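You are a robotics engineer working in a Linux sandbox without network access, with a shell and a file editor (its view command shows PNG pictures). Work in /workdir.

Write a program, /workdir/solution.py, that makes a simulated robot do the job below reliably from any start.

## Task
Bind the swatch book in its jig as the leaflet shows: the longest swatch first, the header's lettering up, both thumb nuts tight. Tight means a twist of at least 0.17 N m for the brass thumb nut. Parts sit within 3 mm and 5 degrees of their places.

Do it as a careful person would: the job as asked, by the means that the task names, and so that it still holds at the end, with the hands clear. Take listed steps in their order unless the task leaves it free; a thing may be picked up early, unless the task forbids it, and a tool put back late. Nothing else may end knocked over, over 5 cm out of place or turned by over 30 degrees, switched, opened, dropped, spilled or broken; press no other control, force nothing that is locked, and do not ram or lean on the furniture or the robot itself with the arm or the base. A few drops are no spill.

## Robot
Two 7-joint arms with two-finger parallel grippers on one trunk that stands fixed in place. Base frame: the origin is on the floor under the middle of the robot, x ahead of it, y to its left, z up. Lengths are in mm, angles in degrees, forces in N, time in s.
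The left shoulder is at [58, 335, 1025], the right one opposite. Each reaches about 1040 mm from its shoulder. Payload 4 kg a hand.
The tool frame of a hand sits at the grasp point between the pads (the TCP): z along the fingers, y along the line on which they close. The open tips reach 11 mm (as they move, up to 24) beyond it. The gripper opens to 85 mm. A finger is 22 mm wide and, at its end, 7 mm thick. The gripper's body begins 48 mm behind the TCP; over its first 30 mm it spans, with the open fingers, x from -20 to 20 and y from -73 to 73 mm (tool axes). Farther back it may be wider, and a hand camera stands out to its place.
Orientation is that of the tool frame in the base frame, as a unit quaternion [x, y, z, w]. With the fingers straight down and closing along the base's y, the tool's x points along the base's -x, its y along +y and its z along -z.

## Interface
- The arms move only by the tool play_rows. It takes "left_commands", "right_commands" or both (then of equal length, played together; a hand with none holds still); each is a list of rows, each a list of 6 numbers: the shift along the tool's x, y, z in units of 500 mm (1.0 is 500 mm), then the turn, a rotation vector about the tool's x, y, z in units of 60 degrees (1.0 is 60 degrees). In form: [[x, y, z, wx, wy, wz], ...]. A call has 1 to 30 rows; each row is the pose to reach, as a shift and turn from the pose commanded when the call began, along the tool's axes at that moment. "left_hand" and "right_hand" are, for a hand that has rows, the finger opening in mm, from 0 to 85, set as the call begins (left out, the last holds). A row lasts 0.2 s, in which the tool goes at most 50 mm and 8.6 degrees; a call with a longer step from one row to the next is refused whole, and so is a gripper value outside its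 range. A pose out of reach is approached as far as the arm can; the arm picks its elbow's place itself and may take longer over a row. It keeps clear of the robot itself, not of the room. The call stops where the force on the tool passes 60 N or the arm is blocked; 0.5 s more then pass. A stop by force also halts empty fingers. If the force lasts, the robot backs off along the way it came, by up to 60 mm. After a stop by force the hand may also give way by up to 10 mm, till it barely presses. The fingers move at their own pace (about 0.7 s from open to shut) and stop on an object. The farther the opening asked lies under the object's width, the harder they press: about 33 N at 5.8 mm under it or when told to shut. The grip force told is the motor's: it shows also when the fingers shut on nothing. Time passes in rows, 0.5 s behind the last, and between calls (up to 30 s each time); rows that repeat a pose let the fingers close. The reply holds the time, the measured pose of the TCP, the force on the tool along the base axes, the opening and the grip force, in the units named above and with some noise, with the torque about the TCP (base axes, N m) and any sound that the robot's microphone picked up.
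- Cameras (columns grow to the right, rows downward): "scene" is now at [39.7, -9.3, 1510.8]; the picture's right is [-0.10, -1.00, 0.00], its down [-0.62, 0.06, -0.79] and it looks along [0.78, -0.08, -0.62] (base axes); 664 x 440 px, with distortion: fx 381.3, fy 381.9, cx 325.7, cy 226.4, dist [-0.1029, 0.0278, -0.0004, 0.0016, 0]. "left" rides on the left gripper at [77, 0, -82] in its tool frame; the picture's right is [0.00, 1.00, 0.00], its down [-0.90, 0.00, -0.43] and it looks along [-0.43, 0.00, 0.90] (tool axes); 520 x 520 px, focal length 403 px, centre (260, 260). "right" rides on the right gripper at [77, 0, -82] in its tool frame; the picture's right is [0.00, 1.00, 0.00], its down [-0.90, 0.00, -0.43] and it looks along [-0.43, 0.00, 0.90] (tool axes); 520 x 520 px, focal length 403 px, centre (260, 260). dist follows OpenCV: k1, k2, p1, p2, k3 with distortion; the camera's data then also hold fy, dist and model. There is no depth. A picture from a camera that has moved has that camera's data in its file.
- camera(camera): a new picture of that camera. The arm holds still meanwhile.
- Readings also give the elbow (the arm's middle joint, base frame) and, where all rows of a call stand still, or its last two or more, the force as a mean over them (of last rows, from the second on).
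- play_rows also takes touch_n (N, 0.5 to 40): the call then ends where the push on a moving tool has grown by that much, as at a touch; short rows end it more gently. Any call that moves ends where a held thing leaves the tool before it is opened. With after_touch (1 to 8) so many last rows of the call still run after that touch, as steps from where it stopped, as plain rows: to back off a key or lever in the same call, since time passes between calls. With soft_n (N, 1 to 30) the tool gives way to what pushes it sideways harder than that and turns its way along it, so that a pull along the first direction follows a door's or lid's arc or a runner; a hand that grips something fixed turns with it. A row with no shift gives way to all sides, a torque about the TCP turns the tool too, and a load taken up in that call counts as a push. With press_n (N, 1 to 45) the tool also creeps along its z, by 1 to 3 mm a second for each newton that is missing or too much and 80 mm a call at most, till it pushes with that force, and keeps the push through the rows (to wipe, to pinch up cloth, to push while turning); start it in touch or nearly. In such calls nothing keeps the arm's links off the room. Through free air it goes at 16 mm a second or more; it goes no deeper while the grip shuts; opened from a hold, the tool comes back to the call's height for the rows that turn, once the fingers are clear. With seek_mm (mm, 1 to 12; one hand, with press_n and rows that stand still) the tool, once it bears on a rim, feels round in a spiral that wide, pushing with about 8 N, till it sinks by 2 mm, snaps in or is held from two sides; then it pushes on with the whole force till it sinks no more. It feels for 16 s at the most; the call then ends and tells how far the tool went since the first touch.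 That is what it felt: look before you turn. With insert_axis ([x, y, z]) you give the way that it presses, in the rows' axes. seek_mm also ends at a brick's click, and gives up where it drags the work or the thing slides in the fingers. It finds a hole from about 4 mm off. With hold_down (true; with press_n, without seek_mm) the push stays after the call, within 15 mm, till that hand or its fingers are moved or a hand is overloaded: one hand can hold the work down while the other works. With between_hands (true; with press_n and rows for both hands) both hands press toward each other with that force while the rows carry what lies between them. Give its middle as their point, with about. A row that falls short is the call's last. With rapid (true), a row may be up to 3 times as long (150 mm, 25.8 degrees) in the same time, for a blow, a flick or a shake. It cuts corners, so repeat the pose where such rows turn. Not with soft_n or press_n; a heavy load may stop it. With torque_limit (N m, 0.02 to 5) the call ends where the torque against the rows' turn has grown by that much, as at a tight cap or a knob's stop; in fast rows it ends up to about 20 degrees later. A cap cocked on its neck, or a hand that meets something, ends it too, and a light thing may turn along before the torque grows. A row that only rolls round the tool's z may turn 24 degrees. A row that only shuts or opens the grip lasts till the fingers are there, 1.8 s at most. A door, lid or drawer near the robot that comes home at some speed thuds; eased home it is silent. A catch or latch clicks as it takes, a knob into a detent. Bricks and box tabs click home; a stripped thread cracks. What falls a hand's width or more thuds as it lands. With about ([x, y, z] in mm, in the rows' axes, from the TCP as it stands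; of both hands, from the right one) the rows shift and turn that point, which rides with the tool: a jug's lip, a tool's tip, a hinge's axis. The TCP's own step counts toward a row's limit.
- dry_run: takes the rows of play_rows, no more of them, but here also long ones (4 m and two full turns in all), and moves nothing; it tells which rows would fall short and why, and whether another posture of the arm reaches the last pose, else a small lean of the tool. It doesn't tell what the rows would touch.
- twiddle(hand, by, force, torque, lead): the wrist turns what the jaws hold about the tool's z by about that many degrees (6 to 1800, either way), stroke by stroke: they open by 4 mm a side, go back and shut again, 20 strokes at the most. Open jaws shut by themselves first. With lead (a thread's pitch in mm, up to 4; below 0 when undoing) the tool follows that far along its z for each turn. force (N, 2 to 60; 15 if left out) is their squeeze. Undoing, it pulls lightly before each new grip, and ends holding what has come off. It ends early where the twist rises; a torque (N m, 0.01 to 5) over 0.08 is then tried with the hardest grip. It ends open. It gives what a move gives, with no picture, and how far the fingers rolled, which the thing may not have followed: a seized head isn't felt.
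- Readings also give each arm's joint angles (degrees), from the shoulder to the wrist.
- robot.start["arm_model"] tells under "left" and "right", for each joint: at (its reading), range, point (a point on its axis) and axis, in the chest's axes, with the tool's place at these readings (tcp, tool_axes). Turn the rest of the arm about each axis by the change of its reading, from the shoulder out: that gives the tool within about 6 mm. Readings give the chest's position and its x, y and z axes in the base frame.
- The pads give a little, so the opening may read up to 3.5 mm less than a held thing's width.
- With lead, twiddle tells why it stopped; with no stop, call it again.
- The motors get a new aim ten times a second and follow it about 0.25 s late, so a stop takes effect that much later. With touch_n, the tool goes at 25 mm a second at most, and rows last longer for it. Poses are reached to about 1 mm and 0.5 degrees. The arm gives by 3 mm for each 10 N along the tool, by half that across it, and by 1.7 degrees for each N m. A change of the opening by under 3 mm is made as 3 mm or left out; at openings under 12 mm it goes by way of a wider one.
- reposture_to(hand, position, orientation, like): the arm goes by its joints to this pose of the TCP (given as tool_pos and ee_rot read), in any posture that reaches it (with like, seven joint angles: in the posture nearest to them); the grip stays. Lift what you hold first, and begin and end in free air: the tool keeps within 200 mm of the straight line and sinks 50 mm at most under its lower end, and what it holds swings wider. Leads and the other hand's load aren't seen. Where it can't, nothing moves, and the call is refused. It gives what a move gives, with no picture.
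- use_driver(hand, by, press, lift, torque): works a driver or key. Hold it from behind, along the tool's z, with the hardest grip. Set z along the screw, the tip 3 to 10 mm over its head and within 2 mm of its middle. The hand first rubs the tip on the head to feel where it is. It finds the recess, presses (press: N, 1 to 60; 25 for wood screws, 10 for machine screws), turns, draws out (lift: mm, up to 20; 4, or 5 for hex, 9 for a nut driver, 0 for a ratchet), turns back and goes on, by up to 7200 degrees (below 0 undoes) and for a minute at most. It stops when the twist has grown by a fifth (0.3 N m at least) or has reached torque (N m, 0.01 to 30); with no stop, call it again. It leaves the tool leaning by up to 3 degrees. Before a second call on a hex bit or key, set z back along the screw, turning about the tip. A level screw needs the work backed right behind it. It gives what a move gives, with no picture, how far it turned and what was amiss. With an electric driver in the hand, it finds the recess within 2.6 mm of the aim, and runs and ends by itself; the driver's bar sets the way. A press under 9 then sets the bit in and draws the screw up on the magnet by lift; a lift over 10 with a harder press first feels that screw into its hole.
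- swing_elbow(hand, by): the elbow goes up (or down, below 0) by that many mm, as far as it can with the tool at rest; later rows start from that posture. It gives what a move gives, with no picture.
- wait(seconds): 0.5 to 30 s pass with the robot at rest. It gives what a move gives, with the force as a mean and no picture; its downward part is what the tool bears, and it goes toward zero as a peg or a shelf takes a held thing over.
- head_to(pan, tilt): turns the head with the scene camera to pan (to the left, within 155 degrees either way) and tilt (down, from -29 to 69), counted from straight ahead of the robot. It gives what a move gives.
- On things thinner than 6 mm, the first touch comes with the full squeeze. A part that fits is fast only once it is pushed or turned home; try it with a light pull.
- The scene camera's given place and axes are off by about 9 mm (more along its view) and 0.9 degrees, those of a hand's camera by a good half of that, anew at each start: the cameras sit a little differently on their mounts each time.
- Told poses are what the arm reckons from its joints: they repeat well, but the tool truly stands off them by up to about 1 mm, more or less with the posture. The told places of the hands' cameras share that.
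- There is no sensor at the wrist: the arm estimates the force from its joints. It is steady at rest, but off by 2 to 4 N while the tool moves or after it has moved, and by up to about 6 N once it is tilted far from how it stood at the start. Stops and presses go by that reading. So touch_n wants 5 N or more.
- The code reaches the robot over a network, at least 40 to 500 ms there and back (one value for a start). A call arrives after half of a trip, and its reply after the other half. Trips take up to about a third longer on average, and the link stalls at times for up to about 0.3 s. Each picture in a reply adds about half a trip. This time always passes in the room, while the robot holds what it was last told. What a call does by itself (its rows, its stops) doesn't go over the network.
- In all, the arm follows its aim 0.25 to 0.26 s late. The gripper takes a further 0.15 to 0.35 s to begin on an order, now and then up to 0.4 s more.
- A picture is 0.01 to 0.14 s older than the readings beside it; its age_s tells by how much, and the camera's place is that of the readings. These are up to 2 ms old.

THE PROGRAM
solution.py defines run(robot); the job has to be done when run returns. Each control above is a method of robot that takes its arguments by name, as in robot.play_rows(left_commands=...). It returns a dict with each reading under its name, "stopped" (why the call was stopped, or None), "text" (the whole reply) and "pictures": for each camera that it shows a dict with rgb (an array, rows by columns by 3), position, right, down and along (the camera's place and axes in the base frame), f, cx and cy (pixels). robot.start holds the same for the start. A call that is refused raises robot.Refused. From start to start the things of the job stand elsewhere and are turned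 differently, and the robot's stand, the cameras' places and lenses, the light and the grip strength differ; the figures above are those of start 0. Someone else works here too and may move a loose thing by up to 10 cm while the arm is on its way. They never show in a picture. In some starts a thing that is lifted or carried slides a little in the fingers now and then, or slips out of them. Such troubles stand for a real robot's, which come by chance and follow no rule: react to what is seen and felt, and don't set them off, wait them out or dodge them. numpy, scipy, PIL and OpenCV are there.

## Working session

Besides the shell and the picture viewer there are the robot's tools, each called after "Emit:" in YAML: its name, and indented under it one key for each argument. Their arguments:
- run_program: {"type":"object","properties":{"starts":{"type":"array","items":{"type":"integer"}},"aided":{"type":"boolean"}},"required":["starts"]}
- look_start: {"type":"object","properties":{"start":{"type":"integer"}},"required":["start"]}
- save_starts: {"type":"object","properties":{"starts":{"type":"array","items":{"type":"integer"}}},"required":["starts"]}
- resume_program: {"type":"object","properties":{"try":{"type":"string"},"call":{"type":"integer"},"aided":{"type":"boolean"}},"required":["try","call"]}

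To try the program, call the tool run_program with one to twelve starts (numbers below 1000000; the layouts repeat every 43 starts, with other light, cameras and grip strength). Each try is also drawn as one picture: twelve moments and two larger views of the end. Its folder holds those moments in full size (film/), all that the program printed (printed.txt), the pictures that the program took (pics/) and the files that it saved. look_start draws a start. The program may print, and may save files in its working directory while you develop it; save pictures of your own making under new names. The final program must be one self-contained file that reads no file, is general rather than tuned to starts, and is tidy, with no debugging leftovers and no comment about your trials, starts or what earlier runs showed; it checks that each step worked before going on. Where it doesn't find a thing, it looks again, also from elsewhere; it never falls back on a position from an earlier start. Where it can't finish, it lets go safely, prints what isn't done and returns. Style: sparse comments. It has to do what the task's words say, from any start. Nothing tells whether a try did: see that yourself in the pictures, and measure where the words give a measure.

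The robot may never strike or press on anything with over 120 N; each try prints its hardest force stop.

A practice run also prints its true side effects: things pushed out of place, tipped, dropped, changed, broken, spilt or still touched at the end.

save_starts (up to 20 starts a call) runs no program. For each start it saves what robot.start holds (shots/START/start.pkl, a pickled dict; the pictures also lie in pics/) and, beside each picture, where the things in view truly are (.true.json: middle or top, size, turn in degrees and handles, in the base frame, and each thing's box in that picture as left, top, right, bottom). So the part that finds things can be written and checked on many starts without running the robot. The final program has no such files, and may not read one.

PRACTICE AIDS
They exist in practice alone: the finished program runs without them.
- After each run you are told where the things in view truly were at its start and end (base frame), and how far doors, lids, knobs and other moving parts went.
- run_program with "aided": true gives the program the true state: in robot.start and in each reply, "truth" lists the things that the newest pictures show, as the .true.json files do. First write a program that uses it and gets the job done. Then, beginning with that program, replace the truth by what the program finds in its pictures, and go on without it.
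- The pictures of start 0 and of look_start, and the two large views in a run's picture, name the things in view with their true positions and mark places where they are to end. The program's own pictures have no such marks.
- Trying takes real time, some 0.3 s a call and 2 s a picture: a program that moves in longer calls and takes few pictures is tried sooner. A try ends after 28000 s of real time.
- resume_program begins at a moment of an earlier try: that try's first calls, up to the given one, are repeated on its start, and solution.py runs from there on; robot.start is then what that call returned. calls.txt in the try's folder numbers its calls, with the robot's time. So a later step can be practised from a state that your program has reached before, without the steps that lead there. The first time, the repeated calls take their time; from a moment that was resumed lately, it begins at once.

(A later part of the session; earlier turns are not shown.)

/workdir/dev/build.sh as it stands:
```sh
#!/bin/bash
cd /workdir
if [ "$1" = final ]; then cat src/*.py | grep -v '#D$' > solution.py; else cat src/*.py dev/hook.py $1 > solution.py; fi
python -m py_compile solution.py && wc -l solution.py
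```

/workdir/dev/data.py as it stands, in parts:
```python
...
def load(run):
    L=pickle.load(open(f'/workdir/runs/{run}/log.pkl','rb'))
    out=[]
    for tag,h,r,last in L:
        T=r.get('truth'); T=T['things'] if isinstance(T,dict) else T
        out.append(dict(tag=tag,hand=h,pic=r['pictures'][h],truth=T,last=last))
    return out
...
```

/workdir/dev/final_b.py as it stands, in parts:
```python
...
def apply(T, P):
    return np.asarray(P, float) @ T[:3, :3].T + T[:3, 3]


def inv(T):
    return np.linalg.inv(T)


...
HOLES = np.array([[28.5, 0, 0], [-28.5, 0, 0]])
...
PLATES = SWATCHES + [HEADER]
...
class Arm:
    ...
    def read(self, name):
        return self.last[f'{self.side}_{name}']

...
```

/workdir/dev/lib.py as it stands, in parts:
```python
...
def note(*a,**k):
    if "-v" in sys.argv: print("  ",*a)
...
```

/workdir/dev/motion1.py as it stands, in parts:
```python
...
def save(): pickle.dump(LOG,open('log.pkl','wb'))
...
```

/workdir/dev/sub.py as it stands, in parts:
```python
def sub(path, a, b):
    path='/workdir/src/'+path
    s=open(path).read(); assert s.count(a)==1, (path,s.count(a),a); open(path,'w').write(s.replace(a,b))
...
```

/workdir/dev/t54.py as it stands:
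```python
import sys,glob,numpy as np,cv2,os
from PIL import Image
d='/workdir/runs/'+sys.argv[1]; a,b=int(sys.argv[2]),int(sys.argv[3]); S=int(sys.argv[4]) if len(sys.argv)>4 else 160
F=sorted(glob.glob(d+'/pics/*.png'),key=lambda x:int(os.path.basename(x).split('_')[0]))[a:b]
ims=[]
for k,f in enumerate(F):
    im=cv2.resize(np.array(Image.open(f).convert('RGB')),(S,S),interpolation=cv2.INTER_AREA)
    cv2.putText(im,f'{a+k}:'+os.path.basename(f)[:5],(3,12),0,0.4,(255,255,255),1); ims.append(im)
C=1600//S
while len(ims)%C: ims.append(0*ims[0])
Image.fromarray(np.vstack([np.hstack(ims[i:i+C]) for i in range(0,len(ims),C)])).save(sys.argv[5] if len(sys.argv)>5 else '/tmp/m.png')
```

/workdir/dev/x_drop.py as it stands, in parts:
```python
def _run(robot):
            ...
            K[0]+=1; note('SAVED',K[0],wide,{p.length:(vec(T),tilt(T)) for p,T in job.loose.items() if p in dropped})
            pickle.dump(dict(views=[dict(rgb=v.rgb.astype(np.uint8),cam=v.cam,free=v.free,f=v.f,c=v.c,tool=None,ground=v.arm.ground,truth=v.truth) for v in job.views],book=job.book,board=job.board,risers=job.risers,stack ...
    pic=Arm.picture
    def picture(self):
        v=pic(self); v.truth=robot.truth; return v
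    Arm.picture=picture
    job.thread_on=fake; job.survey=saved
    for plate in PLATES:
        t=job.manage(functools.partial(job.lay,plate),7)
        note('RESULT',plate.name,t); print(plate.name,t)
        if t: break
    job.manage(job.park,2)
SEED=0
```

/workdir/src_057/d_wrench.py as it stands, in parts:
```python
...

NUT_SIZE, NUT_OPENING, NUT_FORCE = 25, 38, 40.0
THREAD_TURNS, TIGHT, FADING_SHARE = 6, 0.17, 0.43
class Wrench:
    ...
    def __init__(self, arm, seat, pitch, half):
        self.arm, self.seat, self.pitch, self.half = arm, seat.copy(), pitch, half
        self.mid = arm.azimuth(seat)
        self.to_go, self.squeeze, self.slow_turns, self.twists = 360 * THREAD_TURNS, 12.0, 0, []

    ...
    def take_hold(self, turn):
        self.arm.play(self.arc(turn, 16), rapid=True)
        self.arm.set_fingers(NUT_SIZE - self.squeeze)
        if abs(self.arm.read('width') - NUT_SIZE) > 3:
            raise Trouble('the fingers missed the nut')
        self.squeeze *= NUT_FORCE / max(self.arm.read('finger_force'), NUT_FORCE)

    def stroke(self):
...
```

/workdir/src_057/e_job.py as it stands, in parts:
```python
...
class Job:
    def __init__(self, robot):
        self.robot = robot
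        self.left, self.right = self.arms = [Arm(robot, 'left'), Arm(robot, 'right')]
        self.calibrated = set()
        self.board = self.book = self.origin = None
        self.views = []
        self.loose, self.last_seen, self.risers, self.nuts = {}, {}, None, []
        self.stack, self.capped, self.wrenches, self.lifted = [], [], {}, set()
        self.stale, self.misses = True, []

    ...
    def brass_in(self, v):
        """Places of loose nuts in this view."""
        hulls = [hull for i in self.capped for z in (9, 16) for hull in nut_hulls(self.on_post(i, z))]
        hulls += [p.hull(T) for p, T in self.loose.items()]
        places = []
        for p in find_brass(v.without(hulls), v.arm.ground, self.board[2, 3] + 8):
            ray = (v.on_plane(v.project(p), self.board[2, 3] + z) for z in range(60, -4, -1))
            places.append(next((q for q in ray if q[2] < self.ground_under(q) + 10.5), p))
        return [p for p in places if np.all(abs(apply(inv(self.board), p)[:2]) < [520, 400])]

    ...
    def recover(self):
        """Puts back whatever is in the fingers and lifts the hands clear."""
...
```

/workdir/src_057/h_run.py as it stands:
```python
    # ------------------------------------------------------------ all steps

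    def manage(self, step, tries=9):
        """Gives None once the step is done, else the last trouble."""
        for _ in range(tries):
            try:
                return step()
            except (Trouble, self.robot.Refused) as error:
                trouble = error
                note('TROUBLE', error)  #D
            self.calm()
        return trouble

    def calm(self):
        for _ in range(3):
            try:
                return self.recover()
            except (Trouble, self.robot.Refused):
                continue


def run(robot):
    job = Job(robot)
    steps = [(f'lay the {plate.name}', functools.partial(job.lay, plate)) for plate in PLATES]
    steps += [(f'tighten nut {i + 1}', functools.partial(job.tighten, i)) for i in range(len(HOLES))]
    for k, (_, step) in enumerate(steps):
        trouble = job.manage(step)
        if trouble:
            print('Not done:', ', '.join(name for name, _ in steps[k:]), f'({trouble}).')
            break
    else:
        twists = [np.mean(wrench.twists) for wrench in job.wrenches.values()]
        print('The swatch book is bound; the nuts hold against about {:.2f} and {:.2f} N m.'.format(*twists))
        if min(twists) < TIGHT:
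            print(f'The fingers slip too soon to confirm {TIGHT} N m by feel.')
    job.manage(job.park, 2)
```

View /tmp/m.png

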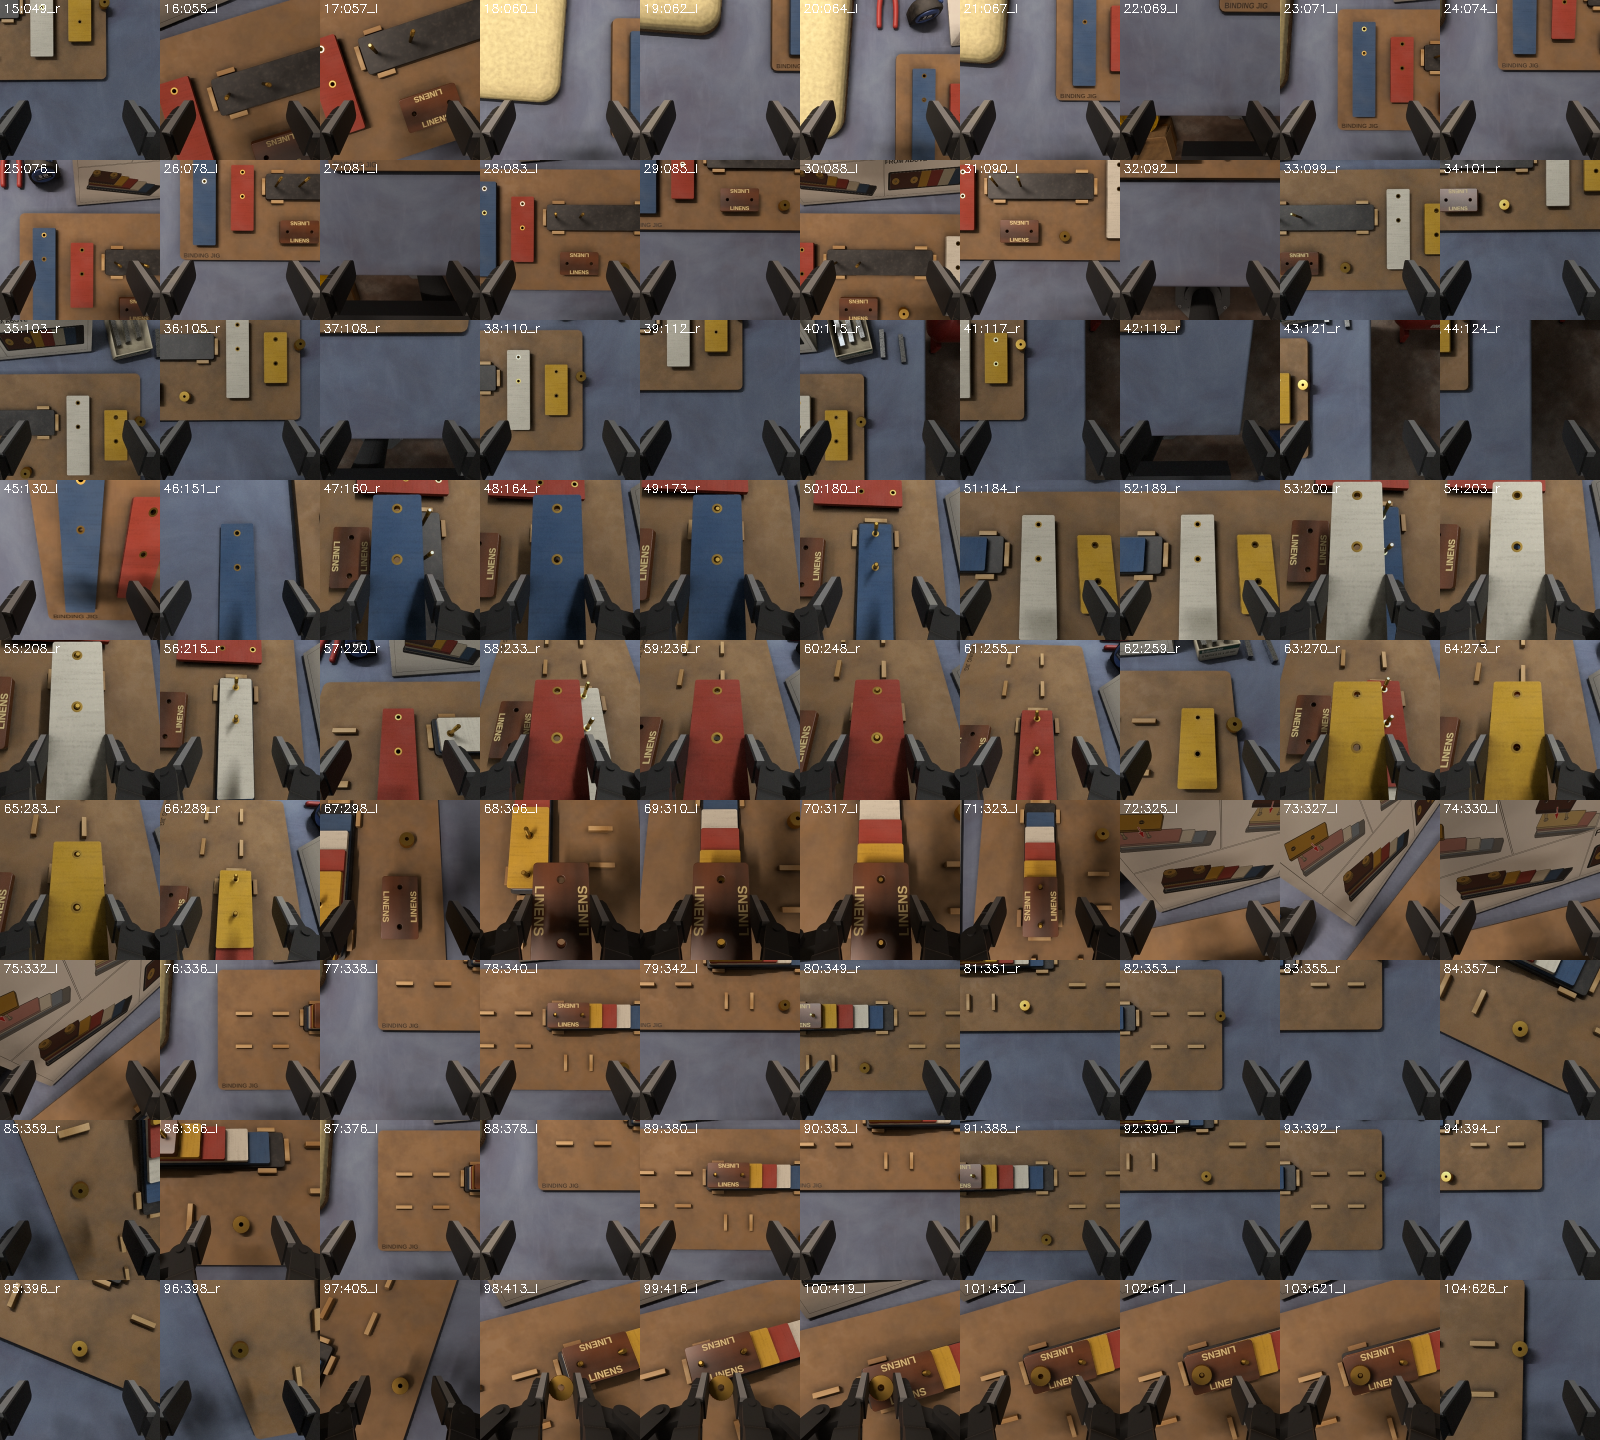

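View /tmp/m2.png

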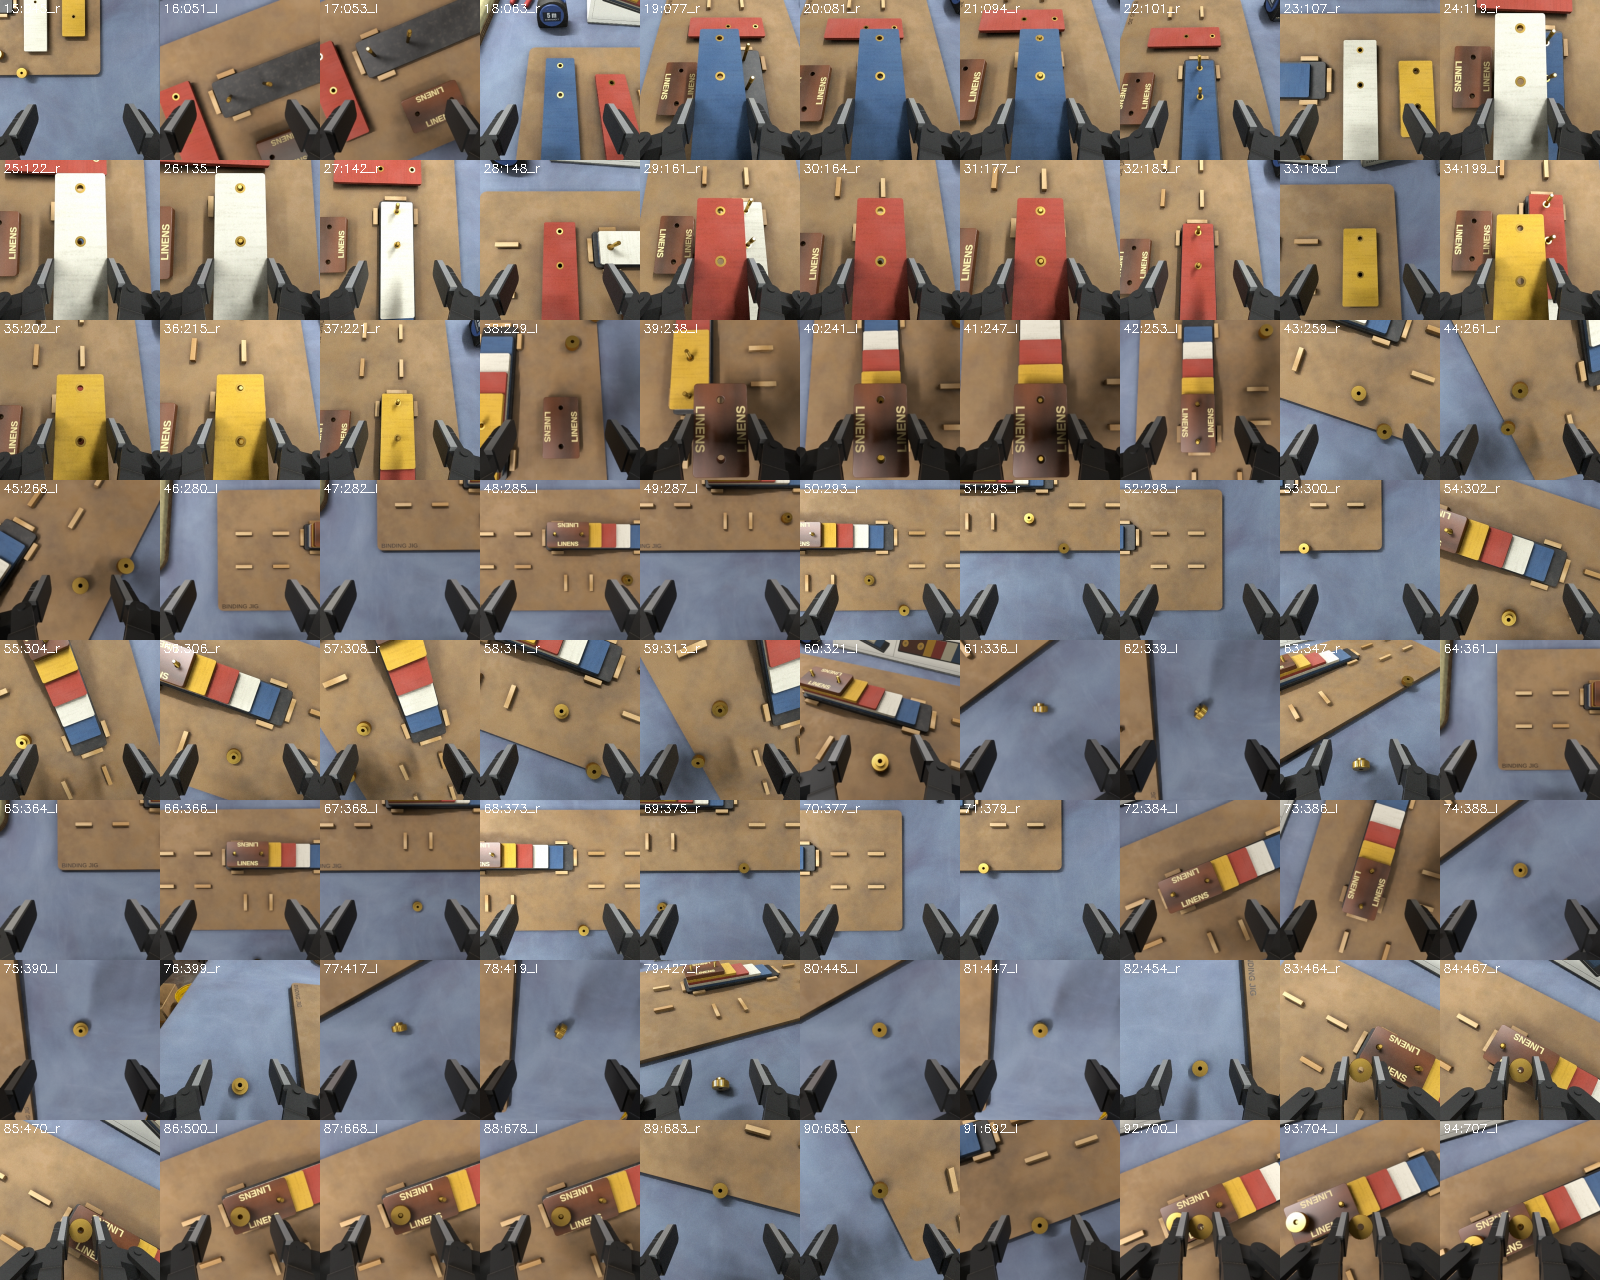

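```bash
cd /workdir && python - <<'E'
import json,numpy as np,glob
for k in ('325','327','330','332'):
    j=json.load(open(glob.glob(f'runs/058_start137/pics/{k}_*.json')[0])); p=np.array(j['position']); r=np.array(j['along'])-0.08*np.array(j['down'])
    print(k,p,np.round(p+r*(760-p[2])/r[2]))
import pickle
for s in (0,5,8):
    for f in glob.glob(f'shots/{s}/pics/*scene*.true.json'):
        t=json.load(open(f)); t=t if isinstance(t,list) else t.get('things',t)
        for x in t:
            if any(w in x['name'] for w in ('leaflet','jig','tape','staple','plier','glue')): print(s,{k:v for k,v in x.items() if k not in('box',)})
E
sed -n '/^32[0-9] \|^2[789][0-9] /p' runs/058_start137/calls.txt | tr '\n' ';'
python - <<'E'
import json,glob,numpy as np
P=[]
for f in glob.glob('/workdir/shots/*/pics/*scene*.true.json'):
    t=json.load(open(f)); t=t if isinstance(t,list) else t.get('things',t)
    J=[x for x in t if x['name']=='binding jig']
    if J: P+=[np.array(x['centre'])-J[0]['centre'] for x in t if x['name'].startswith('brass')]
P=np.array(P); print(len(P),P.min(0),P.max(0))
E
```

```text
325 [929.4 148.4 961.7] [980. 138. 760.]
327 [919.8 207.2 962.8] [978. 139. 760.]
330 [929.8 117.7 963. ] [980. 105. 760.]
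332 [928.  154.3 962. ] [968. 123. 760.]
270 427.3 s wait;271 427.4 s camera;272 428.3 s play_rows;273 429.4 s wait;274 430.2 s play_rows;275 431.4 s wait;276 433.6 s play_rows;277 434.7 s wait;278 434.9 s camera;279 436.0 s play_rows;280 437.2 s play_rows;281 438.2 s play_rows;282 439.8 s play_rows;283 440.9 s wait;284 441.1 s camera;285 445.0 s play_rows;286 445.1 s camera;287 447.9 s play_rows;288 448.0 s camera;289 452.2 s play_rows;290 452.3 s camera;291 454.2 s play_rows;292 454.3 s camera;293 457.0 s wait;294 458.1 s wait;295 460.9 s play_rows;296 461.0 s camera;297 462.7 s play_rows;298 462.8 s camera;299 465.5 s play_rows;320 504.3 s play_rows;321 504.4 s dry_run;322 507.9 s play_rows;323 511.1 s play_rows;324 511.2 s camera;325 512.7 s play_rows;326 514.6 s play_rows;327 515.8 s play_rows;328 516.9 s wait;329 518.1 s play_rows;70 [-165. -355.   -1.] [ 94. 201.   9.]
```

```bash
cd /workdir && python - <<'E'
import json,glob,numpy as np
for f in sorted(glob.glob('/workdir/shots/*/pics/*scene*.true.json')):
    t=json.load(open(f)); t=t if isinstance(t,list) else t.get('things',t)
    J=[x for x in t if x['name']=='binding jig']
    L=[x for x in t if 'leaflet' in x['name']]
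    if J and L: print(f.split('/')[3],np.array(L[0]['centre'])-J[0]['centre'],L[0].get('size'),L[0].get('yaw'),L[0].get('tilt'),end='; ')
E
python dev/t54.py 058_start137 72 75 520 /tmp/m2.png; python - <<'E'
from PIL import Image
a=Image.open('/tmp/m2.png'); W=Image.new('RGB',(1560,1040)); W.paste(a,(0,0))
W.paste(Image.open('/workdir/runs/058_start137/pics/088_left.png'),(0,520)); W.paste(Image.open('/workdir/runs/058_start137/pics/076_left.png'),(520,520)); W.paste(Image.open('/workdir/runs/058_start137/pics/103_right.png'),(1040,520)); W.save('/tmp/m.png')
E
```

```text
(no output)
```

View /tmp/m.png

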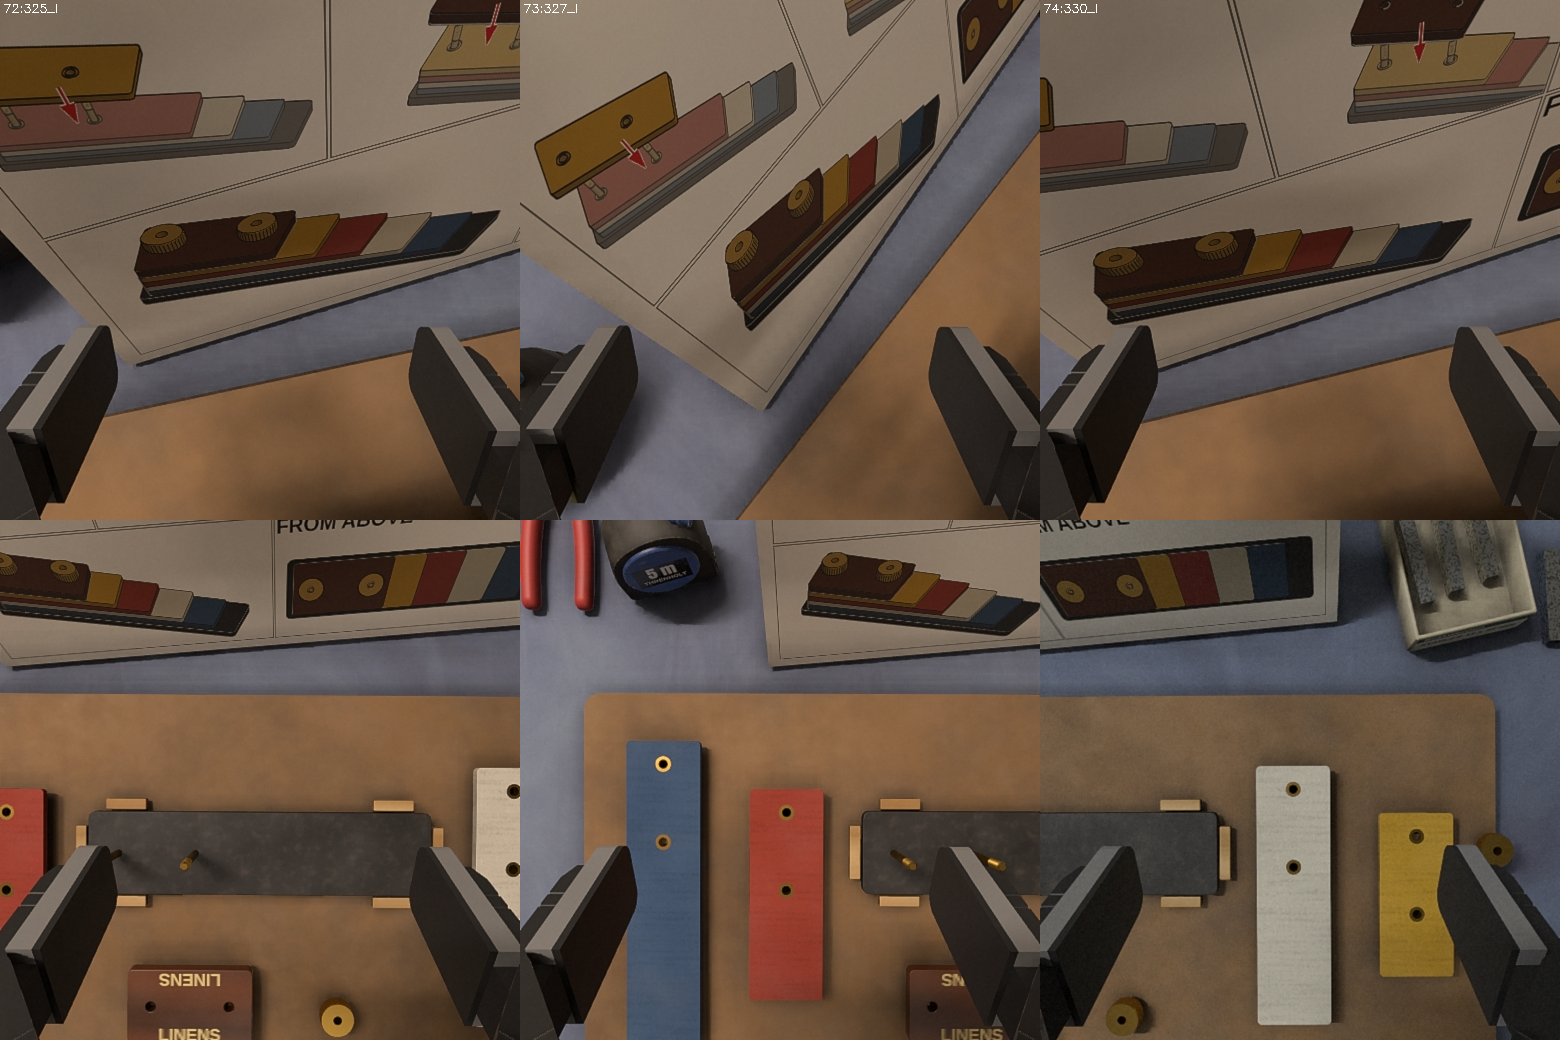

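```bash
cd /workdir && cp -r src src_058 && cd dev && cat > e3.py <<'E'
from sub import *
sub('e_job.py','''        """Places of loose nuts in this view."""''','''        """Places of loose nuts in this view; the leaflet close behind the jig has printed ones."""''')
sub('e_job.py',"abs(apply(inv(self.board), p)[:2]) < [520, 400])]","abs(apply(inv(self.board), p)[:2] - [0, 105]) < [520, 295])]")
sub('d_wrench.py',"        self.squeeze *= NUT_FORCE / max(self.arm.read('finger_force'), NUT_FORCE)\n",
    "        self.squeeze = min(self.squeeze * (NUT_FORCE / max(self.arm.read('finger_force'), 10)) ** 0.4, FULL_SQUEEZE)\n"
    "        note('force', self.arm.read('finger_force'), self.squeeze)  #D\n")
sub('d_wrench.py',"NUT_SIZE, NUT_OPENING, NUT_FORCE = 25, 38, 40.0","NUT_SIZE, NUT_OPENING, NUT_FORCE, FULL_SQUEEZE = 25, 38, 40.0, 12.0")
sub('d_wrench.py',"360 * THREAD_TURNS, 12.0, 0, []","360 * THREAD_TURNS, FULL_SQUEEZE, 0, []")
sub('e_job.py',"        self.robot = robot\n","        self.robot, self.setbacks = robot, (Trouble, robot.Refused, ValueError, cv2.error)\n")
open('/workdir/src/h_run.py','w').write('''    # ------------------------------------------------------------ all steps

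    def manage(self, name, step, tries=9):
        """Whether the step got done. After a setback the hands are cleared and it is begun again."""
        for _ in range(tries):
            try:
                step()
                return True
            except self.setbacks as error:
                print(f'Setback in trying to {name}: {error}.')
                note('TROUBLE', error)  #D
            self.calm()
        return False

    def calm(self):
        for _ in range(3):
            with contextlib.suppress(*self.setbacks):
                return self.recover()


def run(robot):
    job = Job(robot)
    steps = [(f'lay the {plate.name}', functools.partial(job.lay, plate)) for plate in PLATES]
    steps += [(f'tighten nut {i + 1}', functools.partial(job.tighten, i)) for i in range(len(HOLES))]
    for k, (name, step) in enumerate(steps):
        if not job.manage(name, step):
            print('Not done:', ', '.join(name for name, _ in steps[k:]))
            break
    else:
        twists = [np.mean(wrench.twists) for wrench in job.wrenches.values()]
        print('The swatch book is bound; the nuts hold against about {:.2f} and {:.2f} N m.'.format(*twists))
        if min(twists) < TIGHT:
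            print(f'The fingers slip too soon to confirm {TIGHT} N m by feel.')
    job.manage('park the hands', job.park, 2)
''')
E
python e3.py && cd .. && sed -i "s/t=job.manage(functools.partial(job.lay,plate),7)/t=not job.manage(plate.name,functools.partial(job.lay,plate),7)/; s/job.manage(job.park,2)/job.manage('park',job.park,2)/" dev/x_drop.py && grep -h "survey" runs/057_start87*/out.txt | awk '{print $5,$6,$7,$8,$9,$10,$11}' | sort | uniq -c | head -5; dev/build.sh
```

```text
      1 -30.73 752.36 0. 0. 89.96] [729.85 45.67
      1 -30.73 752.36 0. 0. 89.96] [729.9 45.55
      2 -30.73 752.36 0. 0. 89.96] [729.92 45.69
      1 -30.73 752.36 0. 0. 89.96] [730.29 45.95
      3 -30.73 752.36 0. 0. 89.96] [730.3 45.92
1773 solution.py
```

Emit:
run_program:
  starts: [8,22,19]
  aided: true

```text
start 8: the program ran to its end; ended at 1515 s after 797 calls; force stops 0; side effects: none; picture: runs/060_start8/film.png
truly, at the start (base frame, mm): blue linen swatch middle [750.0, 295.0, 763.0], turned 180.0 degrees; cream linen swatch middle [750.0, -165.0, 763.0], turned 180.0 degrees; red linen swatch middle [750.0, 205.0, 763.0], turned 180.0 degrees; yellow linen swatch middle [750.0, -255.0, 763.0], turned 180.0 degrees; walnut header middle [670.0, 70.0, 764.0], turned -90.0 degrees; brass thumb nut middle [782.0, -314.0, 759.0], turned 3.0 degrees; brass thumb nut middle [659.0, -38.0, 759.0], turned 38.0 degrees
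truly, at the end (base frame, mm): blue linen swatch middle [781.0, 30.0, 763.0], turned -90.0 degrees; cream linen swatch middle [780.0, 47.0, 769.0], turned -91.0 degrees; red linen swatch middle [780.0, 64.0, 775.0], turned -90.0 degrees; yellow linen swatch middle [780.0, 81.0, 781.0], turned -90.0 degrees; walnut header middle [780.0, 96.0, 788.0], turned -91.0 degrees; brass thumb nut middle [780.0, 67.0, 800.0], turned -41.0 degrees; brass thumb nut middle [781.0, 124.0, 800.0], turned 52.0 degrees
Setback in trying to lay the 225 mm swatch: it slipped out of the fingers.
Setback in trying to lay the 225 mm swatch: it slipped out of the fingers.
Setback in trying to tighten nut 1: the fingers did not get it.
The swatch book is bound; the nuts hold against about 0.20 and 0.28 N m.

start 22: the program ran to its end; ended at 1727 s after 795 calls; force stops 0; side effects: none; picture: runs/060_start22/film.png
truly, at the start (base frame, mm): blue linen swatch middle [700.0, 295.0, 763.0], turned -180.0 degrees; cream linen swatch middle [700.0, -165.0, 763.0], turned -180.0 degrees; red linen swatch middle [700.0, 205.0, 763.0], turned -180.0 degrees; yellow linen swatch middle [700.0, -255.0, 763.0], turned -180.0 degrees; walnut header middle [620.0, 70.0, 764.0], turned -90.0 degrees; brass thumb nut middle [575.0, 179.0, 759.0], turned -40.0 degrees; brass thumb nut middle [534.0, -168.0, 752.0], turned 92.0 degrees; binding jig middle [700.0, 20.0, 750.0], turned -90.0 degrees; swatch book back middle [730.0, 20.0, 778.0], turned -90.0 degrees
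truly, at the end (base frame, mm): blue linen swatch middle [730.0, 30.0, 763.0], turned -90.0 degrees; cream linen swatch middle [729.0, 46.0, 769.0], turned -91.0 degrees; red linen swatch middle [729.0, 64.0, 775.0], turned -91.0 degrees; yellow linen swatch middle [730.0, 82.0, 781.0], turned -91.0 degrees; walnut header middle [730.0, 97.0, 788.0], turned -91.0 degrees; brass thumb nut middle [731.0, 125.0, 800.0], turned -107.0 degrees; brass thumb nut middle [730.0, 68.0, 800.0], turned -20.0 degrees
truly, parts that move: yellow air stapler magazine slide slides from 0 (shut) to 110 (open) mm: 0 at the start, 0 to 0 on the way, 0 at the end
Setback in trying to lay the 155 mm swatch: it slipped out of the fingers.
Setback in trying to lay the 120 mm swatch: it slipped out of the fingers.
Setback in trying to tighten nut 1: it slipped out of the fingers.
The swatch book is bound; the nuts hold against about 0.33 and 0.34 N m.

start 19: the program ran to its end; ended at 1488 s after 724 calls; force stops 0; side effects: none; picture: runs/060_start19/film.png
truly, at the start (base frame, mm): blue linen swatch middle [650.0, 245.0, 763.0], turned -180.0 degrees; cream linen swatch middle [650.0, -215.0, 763.0], turned -180.0 degrees; red linen swatch middle [650.0, 155.0, 763.0], turned -180.0 degrees; yellow linen swatch middle [650.0, -305.0, 763.0], turned -180.0 degrees; walnut header middle [570.0, 20.0, 764.0], turned -90.0 degrees; brass thumb nut middle [657.0, -365.0, 759.0], turned -39.0 degrees; brass thumb nut middle [607.0, -383.0, 752.0], turned -1.0 degrees; binding jig middle [650.0, -30.0, 750.0], turned -90.0 degrees; swatch book back middle [680.0, -30.0, 778.0], turned -90.0 degrees
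truly, at the end (base frame, mm): blue linen swatch middle [681.0, -22.0, 763.0], turned -90.0 degrees; cream linen swatch middle [680.0, -4.0, 769.0], turned -90.0 degrees; red linen swatch middle [680.0, 13.0, 775.0], turned -91.0 degrees; yellow linen swatch middle [681.0, 30.0, 781.0], turned -91.0 degrees; walnut header middle [680.0, 45.0, 788.0], turned -91.0 degrees; brass thumb nut middle [681.0, 74.0, 800.0], turned -18.0 degrees; brass thumb nut middle [680.0, 17.0, 800.0], turned -3.0 degrees; seat foam middle [830.0, 650.0, 772.0]; bare seat pad middle [830.0, 650.0, 747.0], turned -94.0 degrees; blue-striped screwdriver middle [602.0, 976.0, 755.0], turned 25.0 degrees
Setback in trying to tighten nut 1: it is no longer where it was.
The swatch book is bound; the nuts hold against about 0.18 and 0.24 N m.
```

```bash
cd /workdir; for s in 8 22 19; do echo "== $s"; grep "force:\|twist\|strokes" runs/060_start$s/out.txt | awk '/force:/{printf "%.0f/%.1f ",$4,$5;next}{print "\n"$0}'; echo; done; grep -B14 -A3 "did not get it" runs/060_start8/out.txt | cut -c1-220;  grep -B8 "slipped" runs/060_start8/out.txt | cut -c1-220
```

```text
== 8

386 t581 strokes: left 20 70
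59/10.3 49/9.5 58/8.2 57/7.1 57/6.1 46/5.8 35/6.2 38/6.3 35/6.7 45/6.3 35/6.7 45/6.4 36/6.7 46/6.3 46/6.0 36/6.3 34/6.7 
488 t822 twist: 6.66 24.80 0.20 35.60
46/6.3 45/6.0 36/6.3 45/6.0 36/6.3 
550 t1015 twist: 6.26 24.80 0.20 34.60
35/6.6 
617 t1097 strokes: left 20 60
58/10.3 52/9.3 57/8.1 57/7.0 45/6.7 45/6.4 46/6.0 35/6.4 40/6.4 46/6.0 35/6.4 35/6.8 46/6.4 36/6.7 46/6.3 46/6.0 34/6.4 36/6.7 45/6.4 
730 t1360 twist: 6.36 24.80 0.37 45.30
46/6.0 40/6.0 35/6.3 
778 t1488 twist: 6.34 24.80 0.18 34.90
36/6.6 
== 22

378 t686 strokes: left 15 70
45/11.5 45/11.0 45/10.5 40/10.5 40/10.5 40/10.6 40/10.5 41/10.4 40/10.4 40/10.4 41/10.3 41/10.2 40/10.2 40/10.2 39/10.2 40/10.2 42/10.1 
483 t960 twist: 10.08 24.80 0.36 42.10
39/10.2 39/10.2 40/10.2 
531 t1102 twist: 10.22 24.80 0.29 39.50
42/10.0 
623 t1277 strokes: left 15 70
44/11.5 45/11.0 41/10.9 41/10.8 44/10.3 40/10.3 39/10.4 40/10.4 42/10.3 40/10.3 41/10.2 41/10.1 41/10.0 41/9.9 39/10.0 39/10.1 40/10.1 
728 t1551 twist: 10.09 24.80 0.40 41.60
39/10.2 39/10.2 40/10.2 
776 t1695 twist: 10.21 24.80 0.29 39.80
42/10.0 
== 19

306 t458 strokes: left 15 70
52/10.8 48/10.1 47/9.4 52/8.5 41/8.4 41/8.3 40/8.3 40/8.3 41/8.2 41/8.1 41/8.1 41/8.0 40/8.0 36/8.3 40/8.3 41/8.2 38/8.4 
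411 t713 twist: 8.39 25.00 0.25 38.30
41/8.3 41/8.2 37/8.5 41/8.5 
466 t881 twist: 8.49 24.30 0.11 41.30

538 t1003 strokes: left 15 70
51/10.8 46/10.3 46/9.7 42/9.5 51/8.6 40/8.6 41/8.5 40/8.5 41/8.4 40/8.4 40/8.3 41/8.3 37/8.5 40/8.5 41/8.4 40/8.4 41/8.3 
643 t1260 twist: 8.35 25.00 0.23 39.60
41/8.3 41/8.2 40/8.2 40/8.1 41/8.1 
705 t1458 twist: 8.06 25.00 0.26 39.80
36/8.4 
272 t419 hover: header [-0.25  0.06 -0.27  0.   -0.   -0.23] 0.93 [v29]
280 t429 hand: header [-0.01 -0.03 -0.49  0.08 -0.25  0.19] 0.99 1.00 [v30]
280 t429 posts: [-0.53 -0.82  0.    0.   -0.   -0.46] 759.13 0.76 [v31]
283 t433 hand: header [ 0.   -0.04 -0.11  0.22 -0.22 -0.  ] 0.98 0.98 [v32]
292 t441 over: [-0.28  0.56  0.09 -0.35  0.12 -0.28] [0.9, 3.5, 1.3]
295 t445 hand: header [-0.01 -0.   -0.12  0.15 -0.09  0.01] 0.97 0.96 [v33]
295 t445 entered: [[-28.79  -0.09  36.4 ] [ 28.21  -0.23  36.12]] [0.8, -0.3, 0.5]
296 t446 lowered: [ 0.04 -0.04  0.5   0.06  0.12  0.02] [1.3, 1.1, -0.7]
301 t451 seated: header [ 0.12 -0.17  0.36  0.04 -0.01 -0.19] 0.98 1.00 [v34]
308 t466 nut: (([657.9 , -37.31, 760.64]), np.float64(3.6648427984970966)) 0.91 [v35]
311 t476 dry: every row is in reach
311 t476 nut plan: left [651.6  -37.31 778.17  -0.    35.    -0.  ] [773.73 127.01 824.66 -15.89  35.     0.  ] 38
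314 t483 nut hover: [ 0.82 -0.9  -0.5 ] 0.90 [v36]
317 t487 width: 17.60
317 t487 TROUBLE: the fingers did not get it
341 t519 survey: [749.16  20.09 751.13   0.    -0.    89.92] [779.83  96.79 759.13   0.    -0.    90.09] {} [([ 668.43, -108.94,  761.13]), ([ 781.5 , -312.96,  761.13])]
345 t525 nut: (([ 668.89, -108.51,  759.48]), np.float64(3.5620926923672003)) 0.91 [v37]
348 t534 dry: every row is in reach
43 t68 posts: [-1.12  0.04  0.89 -0.    0.    0.16] 759.13 0.82 [v1]
43 t68 survey: [749.16  20.09 751.13   0.    -0.    89.92] [779.86  96.57 759.13   0.    -0.    90.29] {155: ([781.62, 205.58, 765.11,  -0.  ,   0.  ,  -0.03]), 225: ([816.66, 295.01, 765.97,   0.  ,   0.  ,   0.  ]), 19
44 t68 SOUND key: every row is in reach 
44 t68 dry: every row is in reach
44 t68 shift: 225 mm swatch left [-67.     0.    13.33] [0. 0. 0.] 0.00 73.07 [198.26 -37.78   6.84  -0.     0.   -90.28]
46 t81 hover: 225 mm swatch [ 0.26 -0.2   0.49 -0.    0.    0.  ] 1.00 [v2]
52 t91 SOUND key: stopped in row 13 (left hand) the held thing left the tool; the commanded pose is now the measured one
52 t91 stop: left ['stopped in row 13 (left hand): the held thing left the tool; the commanded pose is now the measured one']
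52 t91 TROUBLE: it slipped out of the fingers
73 t120 survey: [749.16  20.09 751.13   0.    -0.    89.92] [779.86  96.57 759.13   0.    -0.    90.29] {225: ([675.26, 187.02, 771.83,  -2.42,  -8.86,  42.37]), 190: ([ 798.19, -164.92,  765.06,    0.  ,    0.  ,    0.0
74 t120 dry: every row is in reach
74 t120 plan: 225 mm swatch right [-36.1    0.    11.15] [ 0. 45.  0.] 4.01 -21.91 [ 90.98 104.15  12.7   -8.03  -4.56 -47.72]
77 t131 hover: 225 mm swatch [-0.4  -0.67 -0.16 -1.23 -0.26 -0.02] 1.00 [v3]
83 t140 SOUND key: stopped in row 5 (right hand) the held thing left the tool; the commanded pose is now the measured one
83 t140 stop: right ['stopped in row 5 (right hand): the held thing left the tool; the commanded pose is now the measured one']
83 t140 TROUBLE: it slipped out of the fingers
```

```bash
cd /workdir && dev/build.sh final && grep -n "note(\|truth\|#D" solution.py; awk 'length>120' solution.py; cp solution.py dev/final_c.py; diff dev/final_b.py dev/final_c.py
```

```text
1703 solution.py
891c891
< NUT_SIZE, NUT_OPENING, NUT_FORCE = 25, 38, 40.0
---
> NUT_SIZE, NUT_OPENING, NUT_FORCE, FULL_SQUEEZE = 25, 38, 40.0, 12.0
901c901
<         self.to_go, self.squeeze, self.slow_turns, self.twists = 360 * THREAD_TURNS, 12.0, 0, []
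---
>         self.to_go, self.squeeze, self.slow_turns, self.twists = 360 * THREAD_TURNS, FULL_SQUEEZE, 0, []
932c932
<         self.squeeze *= NUT_FORCE / max(self.arm.read('finger_force'), NUT_FORCE)
---
>         self.squeeze = min(self.squeeze * (NUT_FORCE / max(self.arm.read('finger_force'), 10)) ** 0.4, FULL_SQUEEZE)
992c992
<         self.robot = robot
---
>         self.robot, self.setbacks = robot, (Trouble, robot.Refused, ValueError, cv2.error)
1099c1099
<         """Places of loose nuts in this view."""
---
>         """Places of loose nuts in this view; the leaflet close behind the jig has printed ones."""
1106c1106
<         return [p for p in places if np.all(abs(apply(inv(self.board), p)[:2]) < [520, 400])]
---
>         return [p for p in places if np.all(abs(apply(inv(self.board), p)[:2] - [0, 105]) < [520, 295])]
1673,1674c1673,1674
<     def manage(self, step, tries=9):
<         """Gives None once the step is done, else the last trouble."""
---
>     def manage(self, name, step, tries=9):
>         """Whether the step got done. After a setback the hands are cleared and it is begun again."""
1677,1679c1677,1680
<                 return step()
<             except (Trouble, self.robot.Refused) as error:
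<                 trouble = error
---
>                 step()
>                 return True
>             except self.setbacks as error:
>                 print(f'Setback in trying to {name}: {error}.')
1681c1682
<         return trouble
---
>         return False
1685c1686
<             try:
---
>             with contextlib.suppress(*self.setbacks):
1687,1688d1687
<             except (Trouble, self.robot.Refused):
<                 continue
1695,1698c1694,1696
<     for k, (_, step) in enumerate(steps):
<         trouble = job.manage(step)
<         if trouble:
<             print('Not done:', ', '.join(name for name, _ in steps[k:]), f'({trouble}).')
---
>     for k, (name, step) in enumerate(steps):
>         if not job.manage(name, step):
>             print('Not done:', ', '.join(name for name, _ in steps[k:]))
1705c1703
<     job.manage(job.park, 2)
---
>     job.manage('park the hands', job.park, 2)
```

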